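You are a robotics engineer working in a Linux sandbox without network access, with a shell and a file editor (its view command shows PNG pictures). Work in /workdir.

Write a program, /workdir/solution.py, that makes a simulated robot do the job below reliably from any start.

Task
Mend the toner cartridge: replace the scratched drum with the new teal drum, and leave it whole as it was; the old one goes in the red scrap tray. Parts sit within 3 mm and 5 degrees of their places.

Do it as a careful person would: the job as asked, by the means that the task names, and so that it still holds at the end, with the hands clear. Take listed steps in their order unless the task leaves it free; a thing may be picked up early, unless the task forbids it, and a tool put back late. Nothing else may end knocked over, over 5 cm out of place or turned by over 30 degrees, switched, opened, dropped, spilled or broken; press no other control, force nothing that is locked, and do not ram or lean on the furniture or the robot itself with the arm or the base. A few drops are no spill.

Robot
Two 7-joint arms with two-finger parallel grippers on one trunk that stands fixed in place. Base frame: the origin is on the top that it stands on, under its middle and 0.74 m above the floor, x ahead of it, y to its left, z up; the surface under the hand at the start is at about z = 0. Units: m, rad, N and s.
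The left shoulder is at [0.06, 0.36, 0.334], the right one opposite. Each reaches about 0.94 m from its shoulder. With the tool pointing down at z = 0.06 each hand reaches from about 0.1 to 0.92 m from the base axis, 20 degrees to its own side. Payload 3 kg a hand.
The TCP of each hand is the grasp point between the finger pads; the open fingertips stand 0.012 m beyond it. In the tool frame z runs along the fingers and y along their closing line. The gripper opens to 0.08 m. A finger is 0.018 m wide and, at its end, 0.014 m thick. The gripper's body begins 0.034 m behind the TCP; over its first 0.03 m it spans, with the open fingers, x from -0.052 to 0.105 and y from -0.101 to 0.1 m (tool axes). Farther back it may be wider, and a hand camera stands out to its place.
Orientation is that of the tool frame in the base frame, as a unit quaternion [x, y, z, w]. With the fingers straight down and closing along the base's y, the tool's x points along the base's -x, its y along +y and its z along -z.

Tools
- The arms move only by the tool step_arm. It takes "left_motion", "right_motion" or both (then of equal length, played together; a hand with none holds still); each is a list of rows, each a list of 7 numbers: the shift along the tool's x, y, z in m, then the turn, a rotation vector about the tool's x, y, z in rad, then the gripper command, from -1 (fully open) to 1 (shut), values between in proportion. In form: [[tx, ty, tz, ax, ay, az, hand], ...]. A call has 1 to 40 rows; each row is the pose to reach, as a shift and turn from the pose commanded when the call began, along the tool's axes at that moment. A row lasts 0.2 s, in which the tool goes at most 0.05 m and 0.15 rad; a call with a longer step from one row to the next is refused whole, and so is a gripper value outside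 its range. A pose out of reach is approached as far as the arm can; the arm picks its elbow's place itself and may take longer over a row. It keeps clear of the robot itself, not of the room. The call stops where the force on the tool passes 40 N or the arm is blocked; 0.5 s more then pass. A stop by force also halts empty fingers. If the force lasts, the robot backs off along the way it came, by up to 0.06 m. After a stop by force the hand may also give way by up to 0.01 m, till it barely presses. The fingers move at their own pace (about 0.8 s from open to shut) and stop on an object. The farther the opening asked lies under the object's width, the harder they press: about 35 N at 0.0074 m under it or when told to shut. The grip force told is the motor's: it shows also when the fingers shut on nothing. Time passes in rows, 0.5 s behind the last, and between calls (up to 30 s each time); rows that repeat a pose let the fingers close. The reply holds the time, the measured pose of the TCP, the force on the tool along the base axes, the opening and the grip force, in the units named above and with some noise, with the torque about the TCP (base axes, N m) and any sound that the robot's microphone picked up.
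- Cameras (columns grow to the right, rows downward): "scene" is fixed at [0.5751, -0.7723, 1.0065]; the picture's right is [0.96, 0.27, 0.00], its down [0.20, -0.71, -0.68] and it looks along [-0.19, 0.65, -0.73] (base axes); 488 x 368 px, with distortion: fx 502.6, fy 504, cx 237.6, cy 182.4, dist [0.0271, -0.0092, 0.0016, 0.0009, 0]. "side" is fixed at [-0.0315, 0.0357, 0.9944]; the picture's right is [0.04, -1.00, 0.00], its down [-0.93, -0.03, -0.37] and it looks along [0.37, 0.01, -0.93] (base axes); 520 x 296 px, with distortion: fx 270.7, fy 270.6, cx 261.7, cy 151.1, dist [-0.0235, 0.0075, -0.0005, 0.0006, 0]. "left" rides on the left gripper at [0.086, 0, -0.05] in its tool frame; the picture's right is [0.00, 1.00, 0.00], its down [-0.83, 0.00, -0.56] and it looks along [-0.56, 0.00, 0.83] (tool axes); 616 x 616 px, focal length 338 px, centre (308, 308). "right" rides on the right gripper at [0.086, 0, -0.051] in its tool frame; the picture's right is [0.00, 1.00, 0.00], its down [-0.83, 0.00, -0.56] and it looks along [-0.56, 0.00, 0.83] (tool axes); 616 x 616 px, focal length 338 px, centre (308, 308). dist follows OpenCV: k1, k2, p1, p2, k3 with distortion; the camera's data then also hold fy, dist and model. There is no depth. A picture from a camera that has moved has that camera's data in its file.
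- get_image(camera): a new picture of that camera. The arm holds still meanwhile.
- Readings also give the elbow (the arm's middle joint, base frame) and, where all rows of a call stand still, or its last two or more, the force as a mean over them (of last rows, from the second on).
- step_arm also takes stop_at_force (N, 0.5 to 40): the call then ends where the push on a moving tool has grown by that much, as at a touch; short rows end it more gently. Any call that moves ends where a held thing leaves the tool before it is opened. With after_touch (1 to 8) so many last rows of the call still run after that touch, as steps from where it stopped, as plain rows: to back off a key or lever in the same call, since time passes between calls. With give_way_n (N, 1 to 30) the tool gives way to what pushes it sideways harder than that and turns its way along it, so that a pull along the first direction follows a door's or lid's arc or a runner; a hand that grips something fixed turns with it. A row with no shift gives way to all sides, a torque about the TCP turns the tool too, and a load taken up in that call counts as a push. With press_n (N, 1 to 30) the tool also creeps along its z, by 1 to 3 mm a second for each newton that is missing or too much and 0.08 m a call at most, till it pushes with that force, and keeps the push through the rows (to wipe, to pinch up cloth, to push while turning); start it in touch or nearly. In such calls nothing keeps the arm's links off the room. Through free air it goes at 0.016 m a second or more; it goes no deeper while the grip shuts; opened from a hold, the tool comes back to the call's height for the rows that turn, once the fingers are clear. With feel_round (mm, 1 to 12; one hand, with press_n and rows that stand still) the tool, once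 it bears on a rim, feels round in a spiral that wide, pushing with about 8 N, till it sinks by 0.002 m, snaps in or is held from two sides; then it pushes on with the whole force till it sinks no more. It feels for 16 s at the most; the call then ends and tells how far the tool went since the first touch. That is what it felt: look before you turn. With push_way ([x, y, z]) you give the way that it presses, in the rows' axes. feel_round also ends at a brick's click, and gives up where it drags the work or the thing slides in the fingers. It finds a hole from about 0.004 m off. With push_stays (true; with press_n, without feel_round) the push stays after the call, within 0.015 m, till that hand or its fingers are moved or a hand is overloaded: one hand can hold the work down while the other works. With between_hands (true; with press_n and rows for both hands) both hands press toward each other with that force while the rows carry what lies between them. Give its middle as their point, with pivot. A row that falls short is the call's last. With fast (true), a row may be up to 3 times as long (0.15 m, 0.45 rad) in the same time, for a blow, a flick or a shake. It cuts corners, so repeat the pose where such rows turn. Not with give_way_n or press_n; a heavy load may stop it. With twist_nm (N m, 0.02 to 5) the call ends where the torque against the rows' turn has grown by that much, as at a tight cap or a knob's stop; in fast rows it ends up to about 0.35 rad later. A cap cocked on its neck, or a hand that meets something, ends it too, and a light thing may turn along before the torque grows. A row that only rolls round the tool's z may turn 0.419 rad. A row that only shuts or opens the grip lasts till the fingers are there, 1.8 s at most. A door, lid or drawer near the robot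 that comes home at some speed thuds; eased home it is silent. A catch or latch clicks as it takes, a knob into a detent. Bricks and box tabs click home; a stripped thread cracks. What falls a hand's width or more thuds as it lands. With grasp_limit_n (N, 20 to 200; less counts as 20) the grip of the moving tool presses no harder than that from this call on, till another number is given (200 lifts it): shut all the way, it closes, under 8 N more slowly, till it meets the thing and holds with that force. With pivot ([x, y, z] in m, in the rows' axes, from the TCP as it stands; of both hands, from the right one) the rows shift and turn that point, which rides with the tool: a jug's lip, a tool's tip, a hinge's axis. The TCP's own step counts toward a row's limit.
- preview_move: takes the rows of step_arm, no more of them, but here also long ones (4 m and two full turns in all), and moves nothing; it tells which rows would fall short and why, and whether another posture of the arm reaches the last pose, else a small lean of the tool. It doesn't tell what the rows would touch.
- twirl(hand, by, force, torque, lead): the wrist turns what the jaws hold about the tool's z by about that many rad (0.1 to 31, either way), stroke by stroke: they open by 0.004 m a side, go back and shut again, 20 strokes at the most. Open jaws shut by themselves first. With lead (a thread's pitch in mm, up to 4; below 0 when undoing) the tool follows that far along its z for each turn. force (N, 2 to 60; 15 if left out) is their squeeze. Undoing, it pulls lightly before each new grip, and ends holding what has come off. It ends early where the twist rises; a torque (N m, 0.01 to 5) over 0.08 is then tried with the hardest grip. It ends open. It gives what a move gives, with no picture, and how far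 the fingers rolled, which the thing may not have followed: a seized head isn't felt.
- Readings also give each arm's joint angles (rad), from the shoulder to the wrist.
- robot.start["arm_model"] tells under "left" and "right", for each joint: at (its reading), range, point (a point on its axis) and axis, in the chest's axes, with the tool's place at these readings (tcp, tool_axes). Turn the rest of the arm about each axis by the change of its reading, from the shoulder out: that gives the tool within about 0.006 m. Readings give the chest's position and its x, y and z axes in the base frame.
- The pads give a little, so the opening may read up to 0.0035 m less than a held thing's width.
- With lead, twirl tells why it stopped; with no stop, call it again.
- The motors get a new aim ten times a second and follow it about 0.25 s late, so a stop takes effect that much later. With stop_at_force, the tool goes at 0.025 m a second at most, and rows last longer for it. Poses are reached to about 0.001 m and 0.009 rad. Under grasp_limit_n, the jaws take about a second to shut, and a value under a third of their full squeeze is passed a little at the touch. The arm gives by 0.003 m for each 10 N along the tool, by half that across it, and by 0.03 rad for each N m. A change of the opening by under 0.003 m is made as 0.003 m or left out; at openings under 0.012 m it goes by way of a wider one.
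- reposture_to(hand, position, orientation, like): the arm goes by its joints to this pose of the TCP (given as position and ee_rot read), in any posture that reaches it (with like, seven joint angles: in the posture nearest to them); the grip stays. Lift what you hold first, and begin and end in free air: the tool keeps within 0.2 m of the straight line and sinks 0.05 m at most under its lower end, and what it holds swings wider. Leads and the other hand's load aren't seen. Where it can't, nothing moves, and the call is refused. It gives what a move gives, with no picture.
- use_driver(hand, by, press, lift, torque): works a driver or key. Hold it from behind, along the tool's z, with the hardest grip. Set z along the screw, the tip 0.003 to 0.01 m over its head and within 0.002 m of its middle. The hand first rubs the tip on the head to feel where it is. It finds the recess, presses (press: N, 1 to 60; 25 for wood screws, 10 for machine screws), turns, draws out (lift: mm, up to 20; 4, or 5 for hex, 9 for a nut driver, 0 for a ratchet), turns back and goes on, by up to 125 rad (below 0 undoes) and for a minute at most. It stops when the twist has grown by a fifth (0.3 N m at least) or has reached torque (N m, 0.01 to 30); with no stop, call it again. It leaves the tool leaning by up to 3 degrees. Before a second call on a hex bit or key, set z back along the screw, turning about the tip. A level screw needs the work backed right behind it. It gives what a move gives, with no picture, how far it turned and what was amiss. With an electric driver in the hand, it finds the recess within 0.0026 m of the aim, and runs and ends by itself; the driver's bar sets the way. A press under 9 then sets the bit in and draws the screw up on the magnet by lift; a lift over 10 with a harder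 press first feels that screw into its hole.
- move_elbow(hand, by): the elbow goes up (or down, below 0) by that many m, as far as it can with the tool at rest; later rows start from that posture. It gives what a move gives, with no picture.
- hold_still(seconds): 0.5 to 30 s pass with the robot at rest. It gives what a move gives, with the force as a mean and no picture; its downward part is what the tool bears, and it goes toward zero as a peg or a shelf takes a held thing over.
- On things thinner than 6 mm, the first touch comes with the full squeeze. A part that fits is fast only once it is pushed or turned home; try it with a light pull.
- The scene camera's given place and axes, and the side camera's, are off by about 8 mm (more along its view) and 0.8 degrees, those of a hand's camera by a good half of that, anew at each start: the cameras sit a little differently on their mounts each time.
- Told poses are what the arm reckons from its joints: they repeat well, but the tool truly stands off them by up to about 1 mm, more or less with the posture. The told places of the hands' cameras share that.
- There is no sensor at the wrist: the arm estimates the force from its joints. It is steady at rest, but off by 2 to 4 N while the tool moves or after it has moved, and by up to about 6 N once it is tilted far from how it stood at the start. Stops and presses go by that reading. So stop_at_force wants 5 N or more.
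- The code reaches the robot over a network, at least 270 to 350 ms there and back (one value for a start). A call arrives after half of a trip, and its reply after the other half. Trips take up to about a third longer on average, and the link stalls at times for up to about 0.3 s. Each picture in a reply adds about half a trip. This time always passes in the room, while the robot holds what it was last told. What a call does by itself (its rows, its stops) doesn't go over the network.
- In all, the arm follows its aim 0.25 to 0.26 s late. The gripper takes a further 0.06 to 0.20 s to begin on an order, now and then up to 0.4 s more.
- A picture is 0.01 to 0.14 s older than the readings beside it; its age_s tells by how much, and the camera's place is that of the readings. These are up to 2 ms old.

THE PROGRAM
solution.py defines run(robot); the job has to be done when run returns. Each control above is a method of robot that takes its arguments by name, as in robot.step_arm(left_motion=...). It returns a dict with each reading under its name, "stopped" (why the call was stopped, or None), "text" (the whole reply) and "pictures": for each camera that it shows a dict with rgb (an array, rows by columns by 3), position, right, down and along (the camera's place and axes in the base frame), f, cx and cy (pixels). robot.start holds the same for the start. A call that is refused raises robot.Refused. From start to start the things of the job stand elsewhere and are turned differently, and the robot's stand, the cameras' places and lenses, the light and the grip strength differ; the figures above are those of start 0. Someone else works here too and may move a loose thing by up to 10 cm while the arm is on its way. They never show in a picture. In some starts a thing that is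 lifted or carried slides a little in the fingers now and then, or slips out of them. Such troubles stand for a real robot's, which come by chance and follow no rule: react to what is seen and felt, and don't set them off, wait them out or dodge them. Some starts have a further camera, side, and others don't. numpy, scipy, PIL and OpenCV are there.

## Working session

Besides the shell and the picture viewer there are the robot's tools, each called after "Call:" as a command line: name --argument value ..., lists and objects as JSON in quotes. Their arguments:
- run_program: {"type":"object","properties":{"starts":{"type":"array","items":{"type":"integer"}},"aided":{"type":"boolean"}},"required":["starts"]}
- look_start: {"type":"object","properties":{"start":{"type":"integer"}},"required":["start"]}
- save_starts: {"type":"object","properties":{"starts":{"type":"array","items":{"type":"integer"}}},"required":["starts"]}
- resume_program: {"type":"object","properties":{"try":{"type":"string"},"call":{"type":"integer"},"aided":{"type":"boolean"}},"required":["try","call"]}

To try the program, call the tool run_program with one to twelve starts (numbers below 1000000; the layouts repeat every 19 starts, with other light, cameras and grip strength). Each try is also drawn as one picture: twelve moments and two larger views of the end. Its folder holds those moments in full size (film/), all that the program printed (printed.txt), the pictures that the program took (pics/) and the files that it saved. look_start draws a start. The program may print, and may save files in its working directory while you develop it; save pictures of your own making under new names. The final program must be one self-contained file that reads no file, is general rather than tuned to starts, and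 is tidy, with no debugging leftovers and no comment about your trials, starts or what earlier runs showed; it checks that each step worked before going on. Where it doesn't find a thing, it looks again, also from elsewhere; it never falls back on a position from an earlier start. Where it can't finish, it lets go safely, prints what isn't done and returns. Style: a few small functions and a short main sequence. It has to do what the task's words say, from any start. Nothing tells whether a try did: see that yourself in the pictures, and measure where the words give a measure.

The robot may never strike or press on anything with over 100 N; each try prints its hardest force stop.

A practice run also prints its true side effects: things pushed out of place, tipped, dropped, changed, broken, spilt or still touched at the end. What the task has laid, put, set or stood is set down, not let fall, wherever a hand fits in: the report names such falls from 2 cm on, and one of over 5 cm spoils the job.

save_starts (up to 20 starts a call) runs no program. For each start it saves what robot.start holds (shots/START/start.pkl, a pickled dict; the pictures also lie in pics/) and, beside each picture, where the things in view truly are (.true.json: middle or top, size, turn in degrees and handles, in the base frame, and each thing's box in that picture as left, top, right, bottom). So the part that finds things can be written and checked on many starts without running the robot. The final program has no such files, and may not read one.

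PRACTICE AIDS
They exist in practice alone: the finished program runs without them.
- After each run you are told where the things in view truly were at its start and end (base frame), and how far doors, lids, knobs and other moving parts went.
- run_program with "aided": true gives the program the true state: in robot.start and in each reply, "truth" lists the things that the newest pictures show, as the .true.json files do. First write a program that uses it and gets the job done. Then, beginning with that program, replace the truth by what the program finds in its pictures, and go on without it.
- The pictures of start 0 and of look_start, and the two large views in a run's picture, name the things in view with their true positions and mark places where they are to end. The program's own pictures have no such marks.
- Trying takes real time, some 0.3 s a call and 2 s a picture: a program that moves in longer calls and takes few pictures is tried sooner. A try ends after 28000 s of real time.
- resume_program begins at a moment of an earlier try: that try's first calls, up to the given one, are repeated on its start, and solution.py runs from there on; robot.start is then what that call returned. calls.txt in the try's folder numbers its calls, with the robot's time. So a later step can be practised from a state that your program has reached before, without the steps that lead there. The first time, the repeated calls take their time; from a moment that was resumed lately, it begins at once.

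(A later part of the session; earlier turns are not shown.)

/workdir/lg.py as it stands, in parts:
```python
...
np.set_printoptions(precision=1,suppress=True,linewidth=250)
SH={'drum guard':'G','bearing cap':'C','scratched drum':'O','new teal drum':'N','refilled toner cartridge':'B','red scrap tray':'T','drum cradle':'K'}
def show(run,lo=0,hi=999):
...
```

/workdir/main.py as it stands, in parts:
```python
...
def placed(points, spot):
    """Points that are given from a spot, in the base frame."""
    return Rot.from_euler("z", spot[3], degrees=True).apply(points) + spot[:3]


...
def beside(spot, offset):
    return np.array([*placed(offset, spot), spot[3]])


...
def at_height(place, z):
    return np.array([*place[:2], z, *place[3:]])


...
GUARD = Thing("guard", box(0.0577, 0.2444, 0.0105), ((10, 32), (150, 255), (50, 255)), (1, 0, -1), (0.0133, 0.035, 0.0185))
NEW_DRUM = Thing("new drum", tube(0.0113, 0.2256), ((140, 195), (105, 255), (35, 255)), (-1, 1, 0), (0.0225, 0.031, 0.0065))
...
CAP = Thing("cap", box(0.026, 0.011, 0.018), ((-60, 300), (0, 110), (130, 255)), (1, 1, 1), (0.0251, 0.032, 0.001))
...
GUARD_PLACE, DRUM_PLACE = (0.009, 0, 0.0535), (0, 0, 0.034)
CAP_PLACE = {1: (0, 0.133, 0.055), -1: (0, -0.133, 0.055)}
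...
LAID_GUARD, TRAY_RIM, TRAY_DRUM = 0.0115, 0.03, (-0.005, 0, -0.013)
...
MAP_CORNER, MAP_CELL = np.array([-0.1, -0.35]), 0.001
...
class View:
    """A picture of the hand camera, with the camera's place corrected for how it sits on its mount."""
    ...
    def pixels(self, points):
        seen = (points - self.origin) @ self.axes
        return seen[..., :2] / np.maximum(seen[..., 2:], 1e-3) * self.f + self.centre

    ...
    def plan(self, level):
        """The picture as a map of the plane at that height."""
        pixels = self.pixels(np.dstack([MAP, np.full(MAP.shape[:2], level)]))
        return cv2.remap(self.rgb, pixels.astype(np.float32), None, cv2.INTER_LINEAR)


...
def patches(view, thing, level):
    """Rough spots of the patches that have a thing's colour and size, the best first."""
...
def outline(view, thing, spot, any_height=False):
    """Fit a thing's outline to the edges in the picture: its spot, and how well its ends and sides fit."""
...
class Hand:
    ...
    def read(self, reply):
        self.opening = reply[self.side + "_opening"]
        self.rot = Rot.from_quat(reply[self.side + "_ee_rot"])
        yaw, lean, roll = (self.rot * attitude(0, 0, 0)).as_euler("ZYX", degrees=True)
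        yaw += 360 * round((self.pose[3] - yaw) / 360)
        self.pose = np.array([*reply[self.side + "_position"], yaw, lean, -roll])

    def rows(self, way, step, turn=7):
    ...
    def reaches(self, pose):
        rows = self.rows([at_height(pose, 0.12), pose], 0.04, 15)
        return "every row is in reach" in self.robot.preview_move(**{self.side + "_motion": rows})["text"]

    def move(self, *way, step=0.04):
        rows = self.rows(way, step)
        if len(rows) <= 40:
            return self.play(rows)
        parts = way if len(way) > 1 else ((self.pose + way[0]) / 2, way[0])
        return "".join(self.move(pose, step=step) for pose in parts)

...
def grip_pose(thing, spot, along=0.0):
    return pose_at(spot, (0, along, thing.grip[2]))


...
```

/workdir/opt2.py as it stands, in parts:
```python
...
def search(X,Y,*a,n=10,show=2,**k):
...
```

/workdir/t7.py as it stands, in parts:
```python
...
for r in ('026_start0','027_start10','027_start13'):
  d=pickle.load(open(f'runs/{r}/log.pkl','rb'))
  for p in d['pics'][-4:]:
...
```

View /workdir/view/m.png

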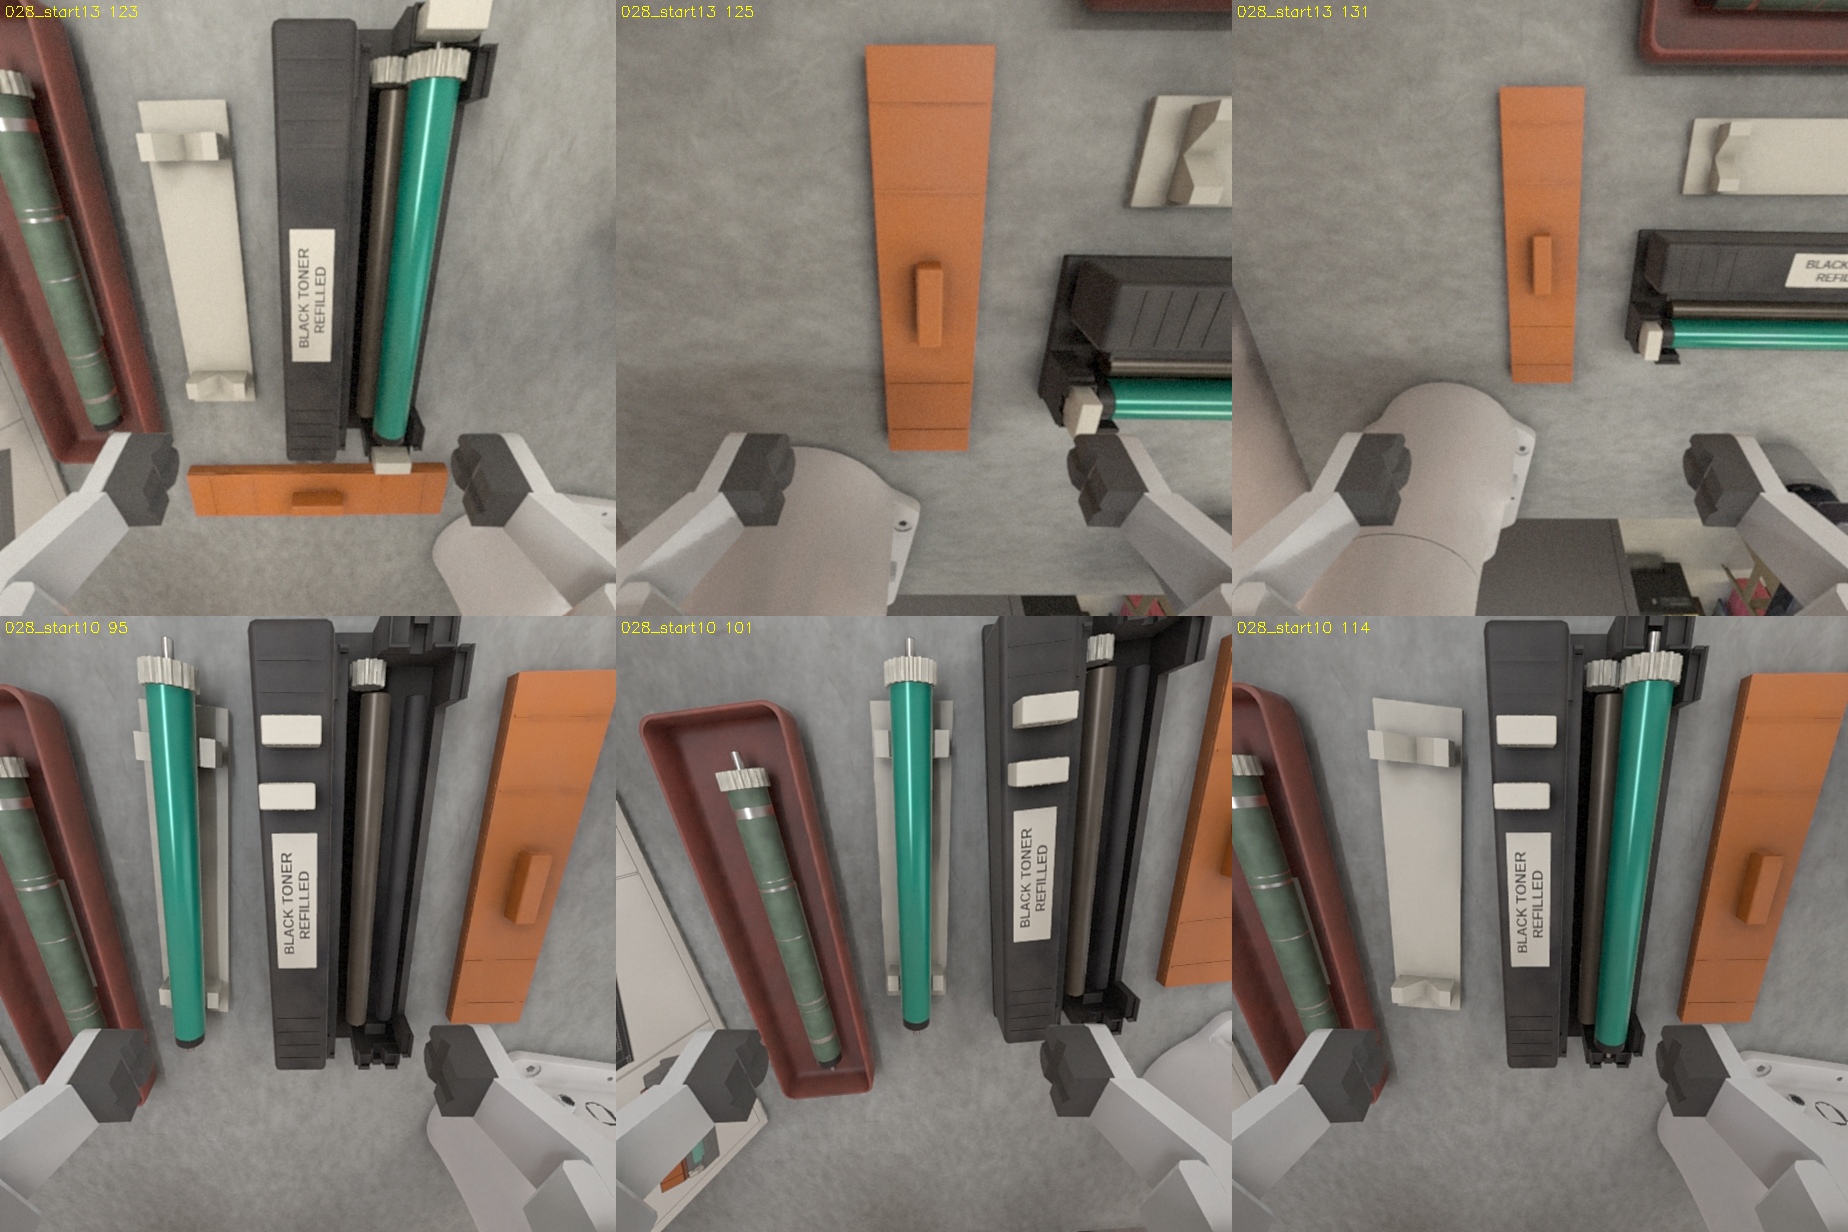

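```bash
cd /workdir && cat > t8.py <<'E'
exec(open('main.py').read())
import pickle,sys
np.set_printoptions(precision=1,suppress=True,linewidth=200)
K=[1000,1000,1000,1]
def dbg(r,n,thing,name,level):
  d=pickle.load(open(f'runs/{r}/log.pkl','rb'))
  for p in d['pics']:
    if p['n']!=n: continue
    v=View(p,d['mount']); T=[t for t in p['truth'] if t['name']==name]
    for t in T: print('truth',np.array([*t['centre'],t['yaw']])*K,t.get('size'))
    hsv = cv2.cvtColor(v.plan(level), cv2.COLOR_RGB2HSV_FULL).astype(float)
    hsv[..., 0] = (hsv[..., 0] * 360 / 256 + 60) % 360 - 60
    for t in T:
        c=((np.array(t['centre'][:2])-MAP_CORNER)/MAP_CELL).astype(int); print(hsv[c[1]-3:c[1]+4,c[0]-3:c[0]+4].reshape(-1,3).mean(0),hsv[c[1]-3:c[1]+4,c[0]-3:c[0]+4].reshape(-1,3).std(0))
    for b in patches(v,thing,level): s,f=outline(v,thing,b); print(r,n,b*K,s*K,round(f,2))
dbg('028_start13',125,GUARD,'drum guard',LAID_GUARD)
dbg('028_start13',131,GUARD,'drum guard',LAID_GUARD)
dbg('028_start10',114,CAP,'bearing cap',0.068)
E
python3 t8.py
```

```text
truth [260. 259.  15.   0.] [0.244, 0.058, 0.029]
[ 20.3 191.9 161.3] [0.8 2.7 1.7]
028_start13 125 [260.5 260.   11.5 -90. ] [259.3 259.7  11.5 -89.8] 0.0
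truth [260. 259.  15.   0.] [0.244, 0.058, 0.029]
[ 20.  190.7 165.1] [0.6 2.3 1.5]
028_start13 131 [260.5 260.7  11.5 -89.7] [259.6 260.3  11.5 -89.8] 0.0
truth [262.  39.  59. -90.] [0.011, 0.026, 0.018]
truth [259.  11.  59. -91.] [0.011, 0.026, 0.018]
[ 38.8  28.6 185.7] [2.3 1.  1.2]
[ 38.5  28.6 186.7] [2.  1.2 1.1]
028_start10 114 [259.  12.  68.   0.] [259.1  12.   68.   -0.5] 0.13
028_start10 114 [262.  39.  68.   0.] [261.8  39.   68.   -0.1] 1.0
028_start10 114 [206.5 -10.5  68.    0. ] [208.2  -9.5  68.    2.9] 0.03
```

```bash
cd /workdir && cat > ovl.py <<'E'
exec(open('main.py').read())
import pickle,sys
np.set_printoptions(precision=1,suppress=True,linewidth=200)
K=[1000,1000,1000,1]
def getv(r,n):
    d=pickle.load(open(f'runs/{r}/log.pkl','rb'))
    p=[p for p in d['pics'] if p['n']==n][0]
    return View(p,d['mount']),p['truth']
def crop(v,pts,centre,half=40,S=7):
    c=v.pixels(np.array(centre)); x0,y0=int(c[0])-half,int(c[1])-half
    M=np.float32([[S,0,-x0*S+(S-1)/2],[0,S,-y0*S+(S-1)/2]])
    im=cv2.warpAffine(v.rgb[...,::-1].copy(),M,(2*half*S,2*half*S),flags=cv2.INTER_CUBIC)
    px=(v.pixels(pts)-[x0,y0])*S+(S-1)/2
    h=cv2.convexHull(px.astype(np.int32)); cv2.polylines(im,[h],True,(255,0,0),1)
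    for q in px: cv2.circle(im,tuple(q.astype(int)),2,(0,255,0),-1)
    return im
if __name__=='__main__':
    v,T=getv('028_start13',125); s=np.array([.2593,.2597,.0115,-89.8]); pts=placed(GUARD.shape,s)
    a=[crop(v,pts,placed([0,e*.122,0],s),80,4) for e in (-1,1)]
    v,T=getv('028_start10',114); s=np.array([.2591,.012,.068,-.5]); pts=placed(CAP.shape,s)
    a.append(crop(v,pts,s[:3],40,8))
    cv2.imwrite('view/m.png',np.hstack(a))
E
python3 ovl.py
```

```text
(no output)
```

View /workdir/view/m.png

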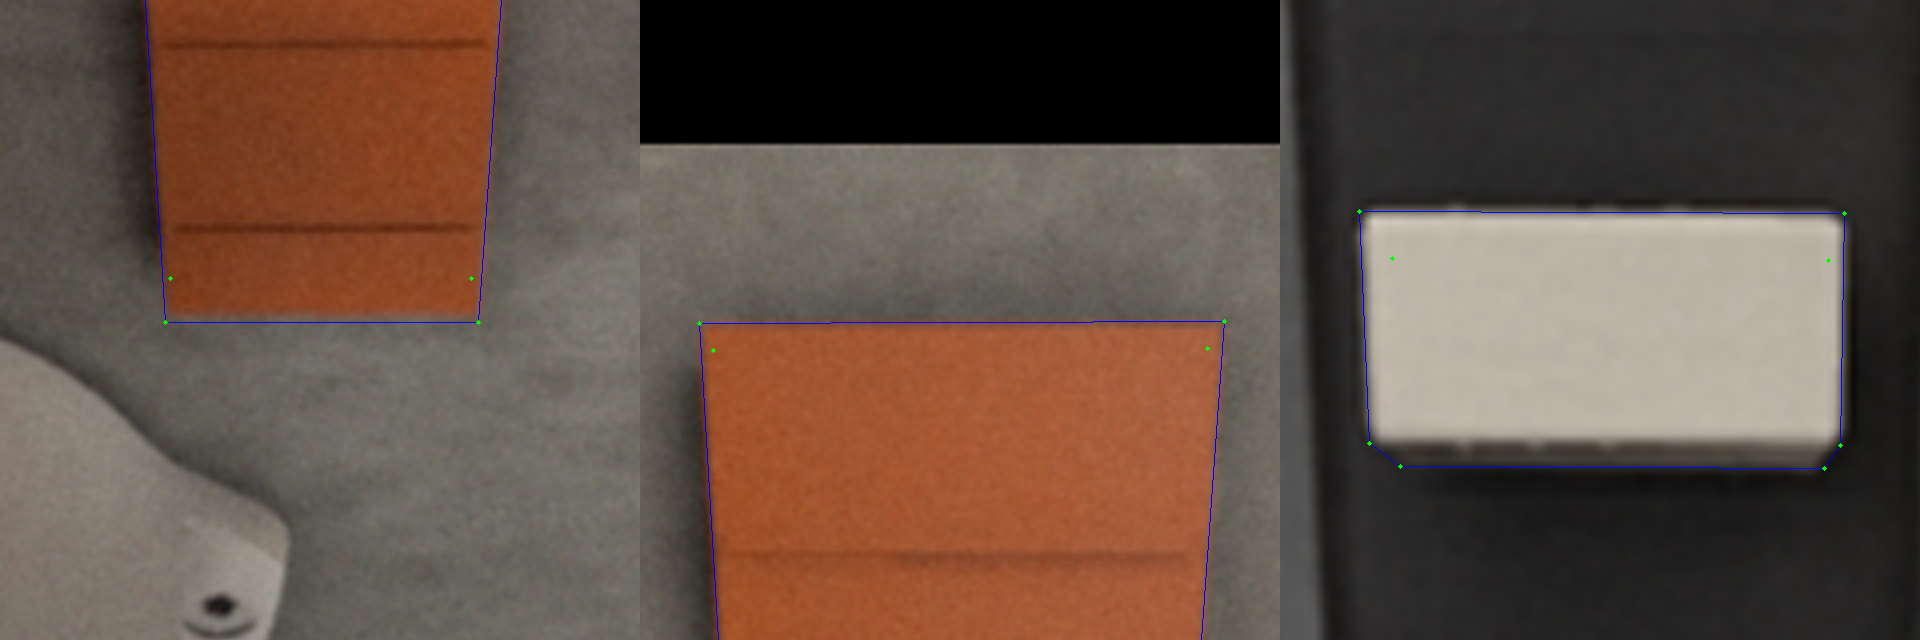

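```bash
cd /workdir && ls runs/028_start0 runs/028_start1; python3 lg.py runs/028_start0 18 60; python3 lg.py runs/028_start1 18 60; cat runs/028_start1/printed.txt; tail -5 runs/028_start1/calls.txt
```

```text
runs/028_start0:
calls.txt
film
film.png
log.pkl
pics
printed.txt
solution.py

runs/028_start1:
calls.txt
film
film.png
log.pkl
pics
printed.txt
solution.py
18 make_room>reaches OK
19 make_room>reaches OK
20 take_guar>reaches OK
21 40s take_guar>grasp>hover>travel>move R [206.9  40.3 106.5] e[-0.2 -0.   0.5] o34.5 F[0 0 2] 
22 42s take_guar>grasp>hover>move R [206.5  40.4  93.8] e[-0.6  0.1 -0.2] o34.5 F[-1  0  2] 
23 44s take_guar>grasp>lower R [207.5  40.8  72.1] e[0.4 0.5 0.1] o34.5 F[-1  0  3] 
24 46s take_guar>grasp>jaws R [207.5  40.7  72.1] e[ 0.  -0.1  0. ] o13.3 F[-1  0  3]  C[199. 173.  46.] -90/0 C[199. -93.  46.] -90/0 G[208.  40.  57.] -90/0 B[227.  40.  25.] -90/0
25 51s take_guar>pull_off>move L [265.9 152.7  81.1] e[ 1.5  0.5 -1.1] o0.0 F[ 0 -4  4] 
26 55s take_guar>pull_off>lower L [264.2 152.1  67.2] e[-0.5 -0.2 11.3] o0.0 F[ 0 -4  4] STOP in row 12  C[198. -93.  46.] -90/0
27 57s take_guar>pull_off L [264.3 152.2  66.8] e[ 0.1  0.1 -0.4] o0.0 F[-5 -2 28] 
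28 59s take_guar>pull_off>move R [207.4  40.1  86.4] e[-0.1 -0.5  0.4] o14.3 F[-1  1 -3] heard: pop  C[199. -93.  46.] -90/0 G[207.  40.  61.] -90/1
29 61s take_guar>pull_off>move L [264.4 152.3  67.2] e[-235.7 -247.7 -382.8] o0.0 F[ 0 -3  5] STOP in row 1 ( G[207.  40.  58.] -90/0
18 make_room>reaches ow 4, 5, 6, 7 (row 4: the arm would meet the other arm; short by 0.006 m and 0.0 rad; no clear posture reaches the last 
19 make_room>reaches ow 4, 5, 6 (row 4: the arm would meet the other arm; short by 0.025 m and 0.035 rad; no clear posture reaches the last p
20 make_room>reaches ow 4, 5, 6 (row 4: the arm would meet the other arm; short by 0.01 m and 0.017 rad; another posture of the arm reaches t
21 make_room>reaches OK
22 make_room>reaches ow 7 (row 7: joint 4 at its end (1 is at the shoulder); short by 0.008 m and 0.0 rad; another posture of the arm reaches
23 make_room>reaches OK
24 make_room>reaches ow 8 (row 8: the arm would meet the robot's body; short by 0.011 m and 0.0 rad; another posture of the arm reaches the l
25 make_room>reaches OK
26 make_room>reaches OK
27 40s make_room>grasp>hover>travel>move R [107.1  89.5 106. ] e[ 0.4 -0.   0. ] o35.5 F[-1 -1  0] 
28 41s make_room>grasp>hover>move R [107.   89.   93.7] e[ 0.3 -0.5 -0.3] o35.5 F[0 0 0] 
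29 44s make_room>grasp>lower R [106.4  89.5  72.6] e[-0.3 -0.   0.6] o35.5 F[0 0 0] 
30 46s make_room>grasp>jaws R [106.6  89.5  72.7] e[0.2 0.  0.1] o13.3 F[1 0 1]  B[126.  90.  25.] -90/0
31 50s make_room>slide>move R [106.   31.4  72.9] e[-0.7  1.9  0.2] o13.3 F[ 1 -1  1]  C[ 97. 165.  46.] -90/0 C[  97. -101.   46.] -90/0 G[106.  32.  57.] -90/0 O[98. 32. 34.] -90/6 B[126.  32.  25.] -90/0
32 52s make_room>release>jaws R [106.7  32.3  72.8] e[ 0.7  0.9 -0.1] o35.2 F[ 1  0 -1] 
33 53s make_room>release>move R [106.5  32.3 112.9] e[-0.2  0.   0.1] o35.2 F[ 0  0 -2] 
34 55s make_room>find_cart>locate>look_at>travel>move R [159.   28.6 174.6] e[-1.  -0.9 -0.2] o79.9 F[1 0 1] 
35 make_room>find_cart>locate>look_at>picture
36 take_guar>reaches OK
37 60s take_guar>grasp>hover>travel>move R [107.4  32.3 105.7] e[ 0.9  0.4 -0.3] o35.7 F[ 0 -1  0] 
38 61s take_guar>grasp>hover>move R [106.3  32.   94.3] e[-0.2  0.1  0.3] o35.7 F[0 0 0] 
39 64s take_guar>grasp>lower R [106.5  31.4  73.8] e[-0.  -0.5  1.8] o35.7 F[ 0 -1  0] 
40 66s take_guar>grasp>jaws R [106.2  31.5  74. ] e[-0.3  0.1  0.2] o13.3 F[-1 -1  2]  C[ 98. 165.  46.] -90/0 C[  98. -101.   46.] -90/0 G[107.  32.  57.] -90/0
41 71s take_guar>pull_off>move L [163.5 146.3  79.6] e[ 0.3  1.5 -2. ] o0.0 F[ 2 -1  0] 
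42 74s take_guar>pull_off>lower L [164.4 143.8  67. ] e[ 0.3 -0.  11.1] o0.0 F[ 2 -2  2] STOP in row 12 
43 76s take_guar>pull_off L [164.5 143.9  66.6] e[ 0.1  0.1 -0.4] o0.0 F[-2  0 27] 
44 79s take_guar>pull_off>move R [106.7  31.5  87.4] e[ 0.3  0.2 -0.5] o13.3 F[ 1 -1 -1] heard: pop  G[107.  32.  70.] -90/0
45 84s take_guar>pull_off>move L [497.8 396.4 446. ] e[-2.5 -3.6 -4. ] o0.0 F[0 0 0]  G[107.  33.  70.] -90/0
46 91s take_guar>set_down>hover>travel>move R [290.7 409.9  60.4] e[ 0.4 -0.2  0.4] o13.3 F[ 1  0 -2]  G[290. 410.  43.] 0/0
47 93s take_guar>set_down>hover>move R [289.1 409.   48.5] e[-1.3 -1.   0.5] o0.0 F[ 1  0 -1] STOP in row 4 ( G[289. 410.  15.] 0/0
Not done: the guard slipped out of the fingers
43 76.4 s step_arm
44 78.6 s step_arm
45 84.1 s step_arm
46 91.4 s step_arm
47 93.1 s step_arm
```

```bash
cd /workdir && cat > t9.py <<'E'
import json,glob,numpy as np
for s in range(19):
    fs=sorted(glob.glob(f'shots/{s}/pics/*.true.json'))
    T={}
    for f in fs:
        d=json.load(open(f))
        for t in (d if isinstance(d,list) else d.get('things',d)):
            T[(t['name'],round(t['centre'][1],2) if t['name']=='bearing cap' else 0)]=t
    b=[t for k,t in T.items() if k[0]=='drum guard']
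    if not b: print(s,'no guard'); continue
    X,Y=b[0]['centre'][0]-0.009,b[0]['centre'][1]
    o=f'{s} X{X*1000:.0f} Y{Y*1000:.0f} yaw{b[0]["yaw"]:.0f}: '
    for k,t in T.items():
        if k[0] in('drum guard','bearing cap','scratched drum','refilled toner cartridge') or 'centre' not in t: continue
        o+=f"{k[0][:9]}({(t['centre'][0]-X)*1000:.0f},{(t['centre'][1]-Y)*1000:.0f},{t['yaw']:.0f}) "
    print(o)
E
python3 t9.py; ls shots/0/pics; python3 -c "
import json
d=json.load(open('shots/0/pics/000_scene.true.json'))
for t in d: print(t['name'],t.get('size'),t.get('centre'))"
```

```text
0 X198 Y40 yaw-90: new teal (140,56,-84) cartridge(413,56,-92) key chart(331,-450,-90) red scrap(240,0,-90) drum crad(140,56,-84) six key c(136,-248,-90) lock key (136,-290,-90) 
1 X98 Y90 yaw-90: new teal (144,43,-96) cartridge(413,36,-87) red scrap(240,0,-90) 
2 X198 Y90 yaw-90: new teal (125,17,-90) cartridge(412,0,-90) red scrap(240,0,-90) key chart(331,-450,-90) six key c(136,-248,-90) lock key (136,-290,-90) zero key (94,-240,-90) drum crad(125,17,-90) key dryin(98,-290,-90) back key (52,-248,-90) eight key(52,-290,-90) 
3 X198 Y40 yaw-90: new teal (132,-21,-95) key chart(331,-450,-90) cartridge(413,4,-88) 
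4 X198 Y40 yaw-90: new teal (140,-28,-85) six key c(136,-248,-90) cartridge(406,35,-88) red scrap(240,0,-90) lock key (136,-290,-90) zero key (94,-240,-90) drum crad(140,-28,-85) point key(136,-332,-90) minus key(94,-290,-90) key dryin(98,-290,-90) back key (52,-248,-90) 
5 X148 Y90 yaw-90: new teal (129,-42,-90) cartridge(407,41,-87) red scrap(240,0,-90) drum crad(129,-42,-90) six key c(136,-248,-90) lock key (136,-290,-90) zero key (94,-240,-90) point key(136,-332,-90) minus key(94,-290,-90) key dryin(98,-290,-90) 
6 X98 Y90 yaw-90: new teal (132,-61,-93) cartridge(423,-1,-88) red scrap(240,0,-90) drum crad(132,-61,-93) six key c(136,-248,-90) lock key (136,-290,-90) zero key (94,-240,-90) key chart(331,-450,-90) 
7 X198 Y40 yaw-90: new teal (140,26,-87) cartridge(398,8,-91) red scrap(240,0,-90) key chart(331,-450,-90) six key c(136,-248,-90) lock key (136,-290,-90) drum crad(140,26,-87) zero key (94,-240,-90) point key(136,-332,-90) minus key(94,-290,-90) key dryin(98,-290,-90) 
8 X198 Y40 yaw-90: new teal (149,64,-90) cartridge(406,27,-92) key chart(331,-450,-90) red scrap(240,0,-90) six key c(136,-248,-90) drum crad(149,64,-90) lock key (136,-290,-90) 
9 X198 Y40 yaw-90: new teal (130,36,-87) cartridge(419,57,-88) key chart(331,-450,-90) red scrap(240,0,-90) zero key (94,-240,-90) key dryin(98,-290,-90) drum crad(130,36,-87) 
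10 X198 Y140 yaw-90: new teal (137,-40,-96) cartridge(426,3,-89) red scrap(240,0,-90) key chart(331,-450,-90) six key c(136,-248,-90) lock key (136,-290,-90) drum crad(137,-40,-96) zero key (94,-240,-90) point key(136,-332,-90) minus key(94,-290,-90) key dryin(98,-290,-90) 
11 X198 Y40 yaw-90: new teal (132,76,-96) cartridge(395,22,-90) red scrap(240,0,-90) key chart(331,-450,-90) drum crad(132,76,-96) six key c(136,-248,-90) 
12 X148 Y40 yaw-90: new teal (131,-65,-94) cartridge(408,99,-87) key chart(331,-450,-90) six key c(136,-248,-90) lock key (136,-290,-90) point key(136,-332,-90) zero key (94,-240,-90) minus key(94,-290,-90) red scrap(240,0,-90) key dryin(98,-290,-90) drum crad(131,-65,-94) 
13 X198 Y40 yaw-90: new teal (-81,-37,-96) key chart(331,-450,-90) cartridge(403,51,-92) six key c(136,-248,-90) lock key (136,-290,-90) red scrap(240,0,-90) point key(136,-332,-90) zero key (94,-240,-90) minus key(94,-290,-90) key dryin(98,-290,-90) two key c(94,-332,-90) drum crad(140,0,-90) 
14 X148 Y40 yaw-90: new teal (127,8,-92) cartridge(418,-5,-90) red scrap(240,0,-90) key chart(331,-450,-90) six key c(136,-248,-90) drum crad(127,8,-92) 
15 X198 Y40 yaw-90: new teal (139,-3,-96) cartridge(399,1,-91) key chart(331,-450,-90) red scrap(240,0,-90) six key c(136,-248,-90) lock key (136,-290,-90) point key(136,-332,-90) drum crad(139,-3,-96) zero key (94,-240,-90) minus key(94,-290,-90) key dryin(98,-290,-90) 
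16 X198 Y40 yaw-90: new teal (143,-3,-95) key chart(331,-450,-90) cartridge(422,16,-92) six key c(136,-248,-90) lock key (136,-290,-90) point key(136,-332,-90) zero key (94,-240,-90) minus key(94,-290,-90) red scrap(240,0,-90) key dryin(98,-290,-90) two key c(94,-332,-90) 
17 X198 Y140 yaw-90: new teal (149,-13,-89) cartridge(402,37,-88) red scrap(240,0,-90) drum crad(149,-13,-89) six key c(136,-248,-90) zero key (94,-240,-90) lock key (136,-290,-90) 
18 X198 Y40 yaw-90: new teal (155,-16,-89) key chart(331,-450,-90) cartridge(418,21,-87) six key c(136,-248,-90) lock key (136,-290,-90) point key(136,-332,-90) zero key (94,-240,-90) red scrap(240,0,-90) minus key(94,-290,-90) key dryin(98,-290,-90) two key c(94,-332,-90) 
000_left.json
000_left.png
000_left.true.json
000_right.json
000_right.png
000_right.true.json
000_scene.json
000_scene.png
000_scene.true.json
000_side.json
000_side.png
000_side.true.jsonTraceback (most recent call last):
  File "<string>", line 4, in <module>
    for t in d: print(t['name'],t.get('size'),t.get('centre'))
                      ~^^^^^^^^
TypeError: string indices must be integers, not 'str'
```

```bash
cd /workdir && cp main.py main_v2.py && cat > ex20.py <<'E'

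def run(robot):
    h=Hand(robot,'right'); X,Y=0.098,0.09
    h.move(np.array([0.2,0.09,0.15,90,0,0]))
    for dx in (0,0.01,0.02):
        for dy in (-0.02,-0.03,-0.04,-0.05):
            b=np.array([X+dx,Y+dy,0,0]); o=''
            for e in (1,-1):
                o+=' C%d'%h.reaches(grip_pose(CAP,beside(b,CAP_PLACE[e]),e*0.003))
            for a in (-0.03,0,0.03):
                o+=' D%d'%h.reaches(grip_pose(NEW_DRUM,beside(b,DRUM_PLACE),a))
            o+=' G%d'%h.reaches(grip_pose(GUARD,beside(b,GUARD_PLACE),0))
            print(dx,dy,o)
E
cat main.py ex20.py > solution.py
```

```text
(no output)
```

Call:
resume_program --try "028_start1" --call 17 --aided true

```text
start 1: the program ran to its end; ended at 61 s after 73 calls; force stops 0; side effects: none; picture: runs/029_start1/film.png
truly, at the start (base frame, m): new teal drum middle [0.242, 0.133, 0.026], turned -96.0 degrees; bearing cap middle [0.098, 0.223, 0.046], turned -90.0 degrees; bearing cap middle [0.098, -0.043, 0.046], turned -90.0 degrees; drum guard middle [0.107, 0.09, 0.057], turned -90.0 degrees; scratched drum middle [0.098, 0.09, 0.034], turned -90.0 degrees; tray top [0.338, 0.09, 0.004], turned -90.0 degrees; cartridge leaflet middle [0.511, 0.126, 0.133], turned -87.0 degrees; red scrap tray middle [0.338, 0.09, 0.015], turned -90.0 degrees
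truly, at the end (base frame, m): new teal drum middle [0.242, 0.133, 0.026], turned -96.0 degrees; bearing cap middle [0.098, 0.223, 0.046], turned -90.0 degrees; bearing cap middle [0.098, -0.043, 0.046], turned -90.0 degrees; drum guard middle [0.107, 0.09, 0.057], turned -90.0 degrees; scratched drum middle [0.098, 0.09, 0.034], turned -90.0 degrees; tray top [0.338, 0.09, 0.004], turned -90.0 degrees; refilled toner cartridge middle [0.127, 0.09, 0.025], turned -90.0 degrees; drum cradle middle [0.242, 0.133, 0.012], turned -96.0 degrees; red scrap tray middle [0.338, 0.09, 0.015], turned -90.0 degrees; zero key cap middle [0.192, -0.15, 0.014], turned -90.0 degrees; six key cap middle [0.234, -0.158, 0.014], turned -90.0 degrees; back key cap middle [0.15, -0.158, 0.014], turned -90.0 degrees; cartridge leaflet middle [0.511, 0.126, 0.133], turned -87.0 degrees; minus key cap middle [0.192, -0.2, 0.014], turned -90.0 degrees; lock key cap middle [0.234, -0.2, 0.014], turned -90.0 degrees; eight key cap middle [0.15, -0.2, 0.014], turned -90.0 degrees
0 -0.02  C0 C1 D0 D1 D1 G1
0 -0.03  C1 C0 D0 D1 D1 G1
0 -0.04  C1 C1 D0 D1 D1 G1
0 -0.05  C1 C0 D0 D0 D1 G1
0.01 -0.02  C1 C1 D0 D1 D1 G1
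0.01 -0.03  C1 C0 D0 D1 D1 G1
0.01 -0.04  C1 C0 D0 D1 D1 G1
0.01 -0.05  C1 C0 D0 D0 D1 G1
0.02 -0.02  C1 C1 D0 D1 D1 G1
0.02 -0.03  C1 C0 D0 D1 D1 G1
0.02 -0.04  C1 C0 D0 D1 D1 G1
0.02 -0.05  C1 C1 D0 D0 D1 G1
```

```bash
cd /workdir && cat > ex20.py <<'E'
import re
def run(robot):
    h=Hand(robot,'right'); X,Y=0.098,0.09
    for st in ([0.17,0.07,0.175,90,10,0],[0.16,-0.03,0.09,90,0,0]):
      h.move(np.array(st))
      print(np.round(robot.get_image(camera='right').get('right_joint angles',[0]),2))
      for e,dys in ((-1,(-0.015,-0.02,-0.025,-0.03,-0.035)),(1,(-0.01,-0.015,-0.02))):
       for dx in (0.007,0.013):
        o=f'{e} {dx}'
        for dy in dys:
            b=np.array([X+dx,Y+dy,0,0]); pose=grip_pose(CAP,beside(b,CAP_PLACE[e]),e*0.003)
            t=robot.preview_move(right_motion=h.rows([at_height(pose,0.11),pose],0.04,7))['text']
            m=re.search(r'\(row \d+: (.{22}).*?short by ([\d.]+)',t)
            o+=f' | {dy} '+('ok' if 'every row' in t else m.group(1)+m.group(2))
        print(o)
E
cat main.py ex20.py > solution.py
```

```text
(no output)
```

Call:
resume_program --try "028_start1" --call 17 --aided true

```text
start 1: the program ran to its end; ended at 49 s after 36 calls; force stops 0; side effects: none; picture: runs/030_start1/film.png
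truly, at the start (base frame, m): new teal drum middle [0.242, 0.133, 0.026], turned -96.0 degrees; bearing cap middle [0.098, 0.223, 0.046], turned -90.0 degrees; bearing cap middle [0.098, -0.043, 0.046], turned -90.0 degrees; drum guard middle [0.107, 0.09, 0.057], turned -90.0 degrees; scratched drum middle [0.098, 0.09, 0.034], turned -90.0 degrees; tray top [0.338, 0.09, 0.004], turned -90.0 degrees; cartridge leaflet middle [0.511, 0.126, 0.133], turned -87.0 degrees; red scrap tray middle [0.338, 0.09, 0.015], turned -90.0 degrees
truly, at the end (base frame, m): new teal drum middle [0.242, 0.133, 0.026], turned -96.0 degrees; bearing cap middle [0.098, 0.223, 0.046], turned -90.0 degrees; bearing cap middle [0.098, -0.043, 0.046], turned -90.0 degrees; drum guard middle [0.107, 0.09, 0.057], turned -90.0 degrees; scratched drum middle [0.098, 0.09, 0.034], turned -90.0 degrees; tray top [0.338, 0.09, 0.004], turned -90.0 degrees; refilled toner cartridge middle [0.127, 0.09, 0.025], turned -90.0 degrees; zero key cap middle [0.192, -0.15, 0.014], turned -90.0 degrees; back key cap middle [0.15, -0.158, 0.014], turned -90.0 degrees; six key cap middle [0.234, -0.158, 0.014], turned -90.0 degrees; minus key cap middle [0.192, -0.2, 0.014], turned -90.0 degrees; key drying rack middle [0.196, -0.2, 0.007], turned -90.0 degrees; lock key cap middle [0.234, -0.2, 0.014], turned -90.0 degrees; drum cradle middle [0.242, 0.133, 0.012], turned -96.0 degrees; four key cap middle [0.15, -0.242, 0.014], turned -90.0 degrees; two key cap middle [0.192, -0.242, 0.014], turned -90.0 degrees
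[0]
-1 0.007 | -0.015 ok | -0.02 ok | -0.025 joint 4 at its end (1 0.016 | -0.03 joint 4 at its end (1 0.014 | -0.035 ok
-1 0.013 | -0.015 ok | -0.02 ok | -0.025 joint 4 at its end (1 0.016 | -0.03 joint 4 at its end (1 0.015 | -0.035 ok
1 0.007 | -0.01 the arm would meet the0.014 | -0.015 the arm would meet the0.01 | -0.02 the arm would meet the0.005
1 0.013 | -0.01 the arm would meet the0.007 | -0.015 the arm would meet the0.006 | -0.02 ok
[0]
-1 0.007 | -0.015 ok | -0.02 ok | -0.025 joint 4 at its end (1 0.016 | -0.03 joint 4 at its end (1 0.015 | -0.035 joint 4 at its end (1 0.014
-1 0.013 | -0.015 ok | -0.02 ok | -0.025 ok | -0.03 joint 4 at its end (1 0.015 | -0.035 joint 4 at its end (1 0.014
1 0.007 | -0.01 the arm would meet the0.011 | -0.015 the arm would meet the0.006 | -0.02 ok
1 0.013 | -0.01 the arm would meet the0.005 | -0.015 the arm would meet the0.024 | -0.02 ok
```

```bash
cd /workdir && cat > ex20.py <<'E'
import re
def run(robot):
    h=Hand(robot,'right'); X,Y=0.098,0.09
    for st in ([0.17,0.07,0.175,90,10,0],):
      h.move(np.array(st))
      for e,dys,leans in ((-1,(-0.025,-0.035,-0.045),(5,10)),(1,(0,-0.01,-0.02,-0.03),(0,-5,-10,-15))):
       for lean in leans:
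        o=f'{e} lean {lean}'
        for dy in dys:
            b=np.array([X-0.003,Y+dy,0,0]); pose=grip_pose(CAP,beside(b,CAP_PLACE[e]),e*0.003); pose[4]=lean
            t=robot.preview_move(right_motion=h.rows([at_height(pose,0.11),pose],0.04,7))['text']
            m=re.search(r'\(row \d+: (.{28}).*?short by ([\d.]+)',t)
            o+=f' | {dy} '+('ok' if 'every row' in t else m.group(1)+m.group(2))
        print(o)
    h.move(np.array([0.2,0.14,0.175,90,10,0]))
    for lean in (0,-5,-10,-15):
        o=f'L10 lean {lean}'
        for dy in (0.004,-0.01,-0.02,-0.03):
            b=np.array([0.195,0.14+dy,0,0]); pose=grip_pose(CAP,beside(b,CAP_PLACE[1]),0.003); pose[4]=lean
            t=robot.preview_move(right_motion=h.rows([at_height(pose,0.11),pose],0.04,7))['text']
            m=re.search(r'\(row \d+: (.{28}).*?short by ([\d.]+)',t)
            o+=f' | {dy} '+('ok' if 'every row' in t else m.group(1)+m.group(2))
        print(o)
E
cat main.py ex20.py > solution.py
```

```text
(no output)
```

Call:
resume_program --try "028_start1" --call 17 --aided true

```text
start 1: the program ran to its end; ended at 50 s after 40 calls; force stops 0; side effects: none; picture: runs/031_start1/film.png
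truly, at the start (base frame, m): new teal drum middle [0.242, 0.133, 0.026], turned -96.0 degrees; bearing cap middle [0.098, 0.223, 0.046], turned -90.0 degrees; bearing cap middle [0.098, -0.043, 0.046], turned -90.0 degrees; drum guard middle [0.107, 0.09, 0.057], turned -90.0 degrees; scratched drum middle [0.098, 0.09, 0.034], turned -90.0 degrees; tray top [0.338, 0.09, 0.004], turned -90.0 degrees; cartridge leaflet middle [0.511, 0.126, 0.133], turned -87.0 degrees; red scrap tray middle [0.338, 0.09, 0.015], turned -90.0 degrees
truly, at the end (base frame, m): new teal drum middle [0.242, 0.133, 0.026], turned -96.0 degrees; bearing cap middle [0.098, 0.223, 0.046], turned -90.0 degrees; bearing cap middle [0.098, -0.043, 0.046], turned -90.0 degrees; drum guard middle [0.107, 0.09, 0.057], turned -90.0 degrees; scratched drum middle [0.098, 0.09, 0.034], turned -90.0 degrees; tray top [0.338, 0.09, 0.004], turned -90.0 degrees; refilled toner cartridge middle [0.127, 0.09, 0.025], turned -90.0 degrees; drum cradle middle [0.242, 0.133, 0.012], turned -96.0 degrees; red scrap tray middle [0.338, 0.09, 0.015], turned -90.0 degrees; cartridge leaflet middle [0.511, 0.126, 0.133], turned -87.0 degrees; zero key cap middle [0.192, -0.15, 0.014], turned -90.0 degrees; six key cap middle [0.234, -0.158, 0.014], turned -90.0 degrees; back key cap middle [0.15, -0.158, 0.014], turned -90.0 degrees; minus key cap middle [0.192, -0.2, 0.014], turned -90.0 degrees; lock key cap middle [0.234, -0.2, 0.014], turned -90.0 degrees; key drying rack middle [0.196, -0.2, 0.007], turned -90.0 degrees
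-1 lean 5 | -0.025 ok | -0.035 ok | -0.045 ok
-1 lean 10 | -0.025 ok | -0.035 ok | -0.045 ok
1 lean 0 | 0 the arm would meet the other0.036 | -0.01 the arm would meet the other0.025 | -0.02 the arm would meet the other0.016 | -0.03 the arm would meet the other0.004
1 lean -5 | 0 the arm would meet the other0.017 | -0.01 the arm would meet the other0.004 | -0.02 ok | -0.03 ok
1 lean -10 | 0 the arm would meet the robot0.019 | -0.01 the arm would meet the robot0.016 | -0.02 ok | -0.03 ok
1 lean -15 | 0 the arm would meet the robot0.015 | -0.01 ok | -0.02 ok | -0.03 ok
L10 lean 0 | 0.004 the arm would meet the robot0.02 | -0.01 the arm would meet the robot0.016 | -0.02 the arm would meet the robot0.008 | -0.03 the arm would meet the robot0.02
L10 lean -5 | 0.004 the arm would meet the robot0.018 | -0.01 the arm would meet the robot0.013 | -0.02 the arm would meet the robot0.004 | -0.03 ok
L10 lean -10 | 0.004 the arm would meet the robot0.017 | -0.01 the arm would meet the robot0.01 | -0.02 the arm would meet the robot0.027 | -0.03 ok
L10 lean -15 | 0.004 the arm would meet the robot0.014 | -0.01 the arm would meet the robot0.007 | -0.02 ok | -0.03 ok
```

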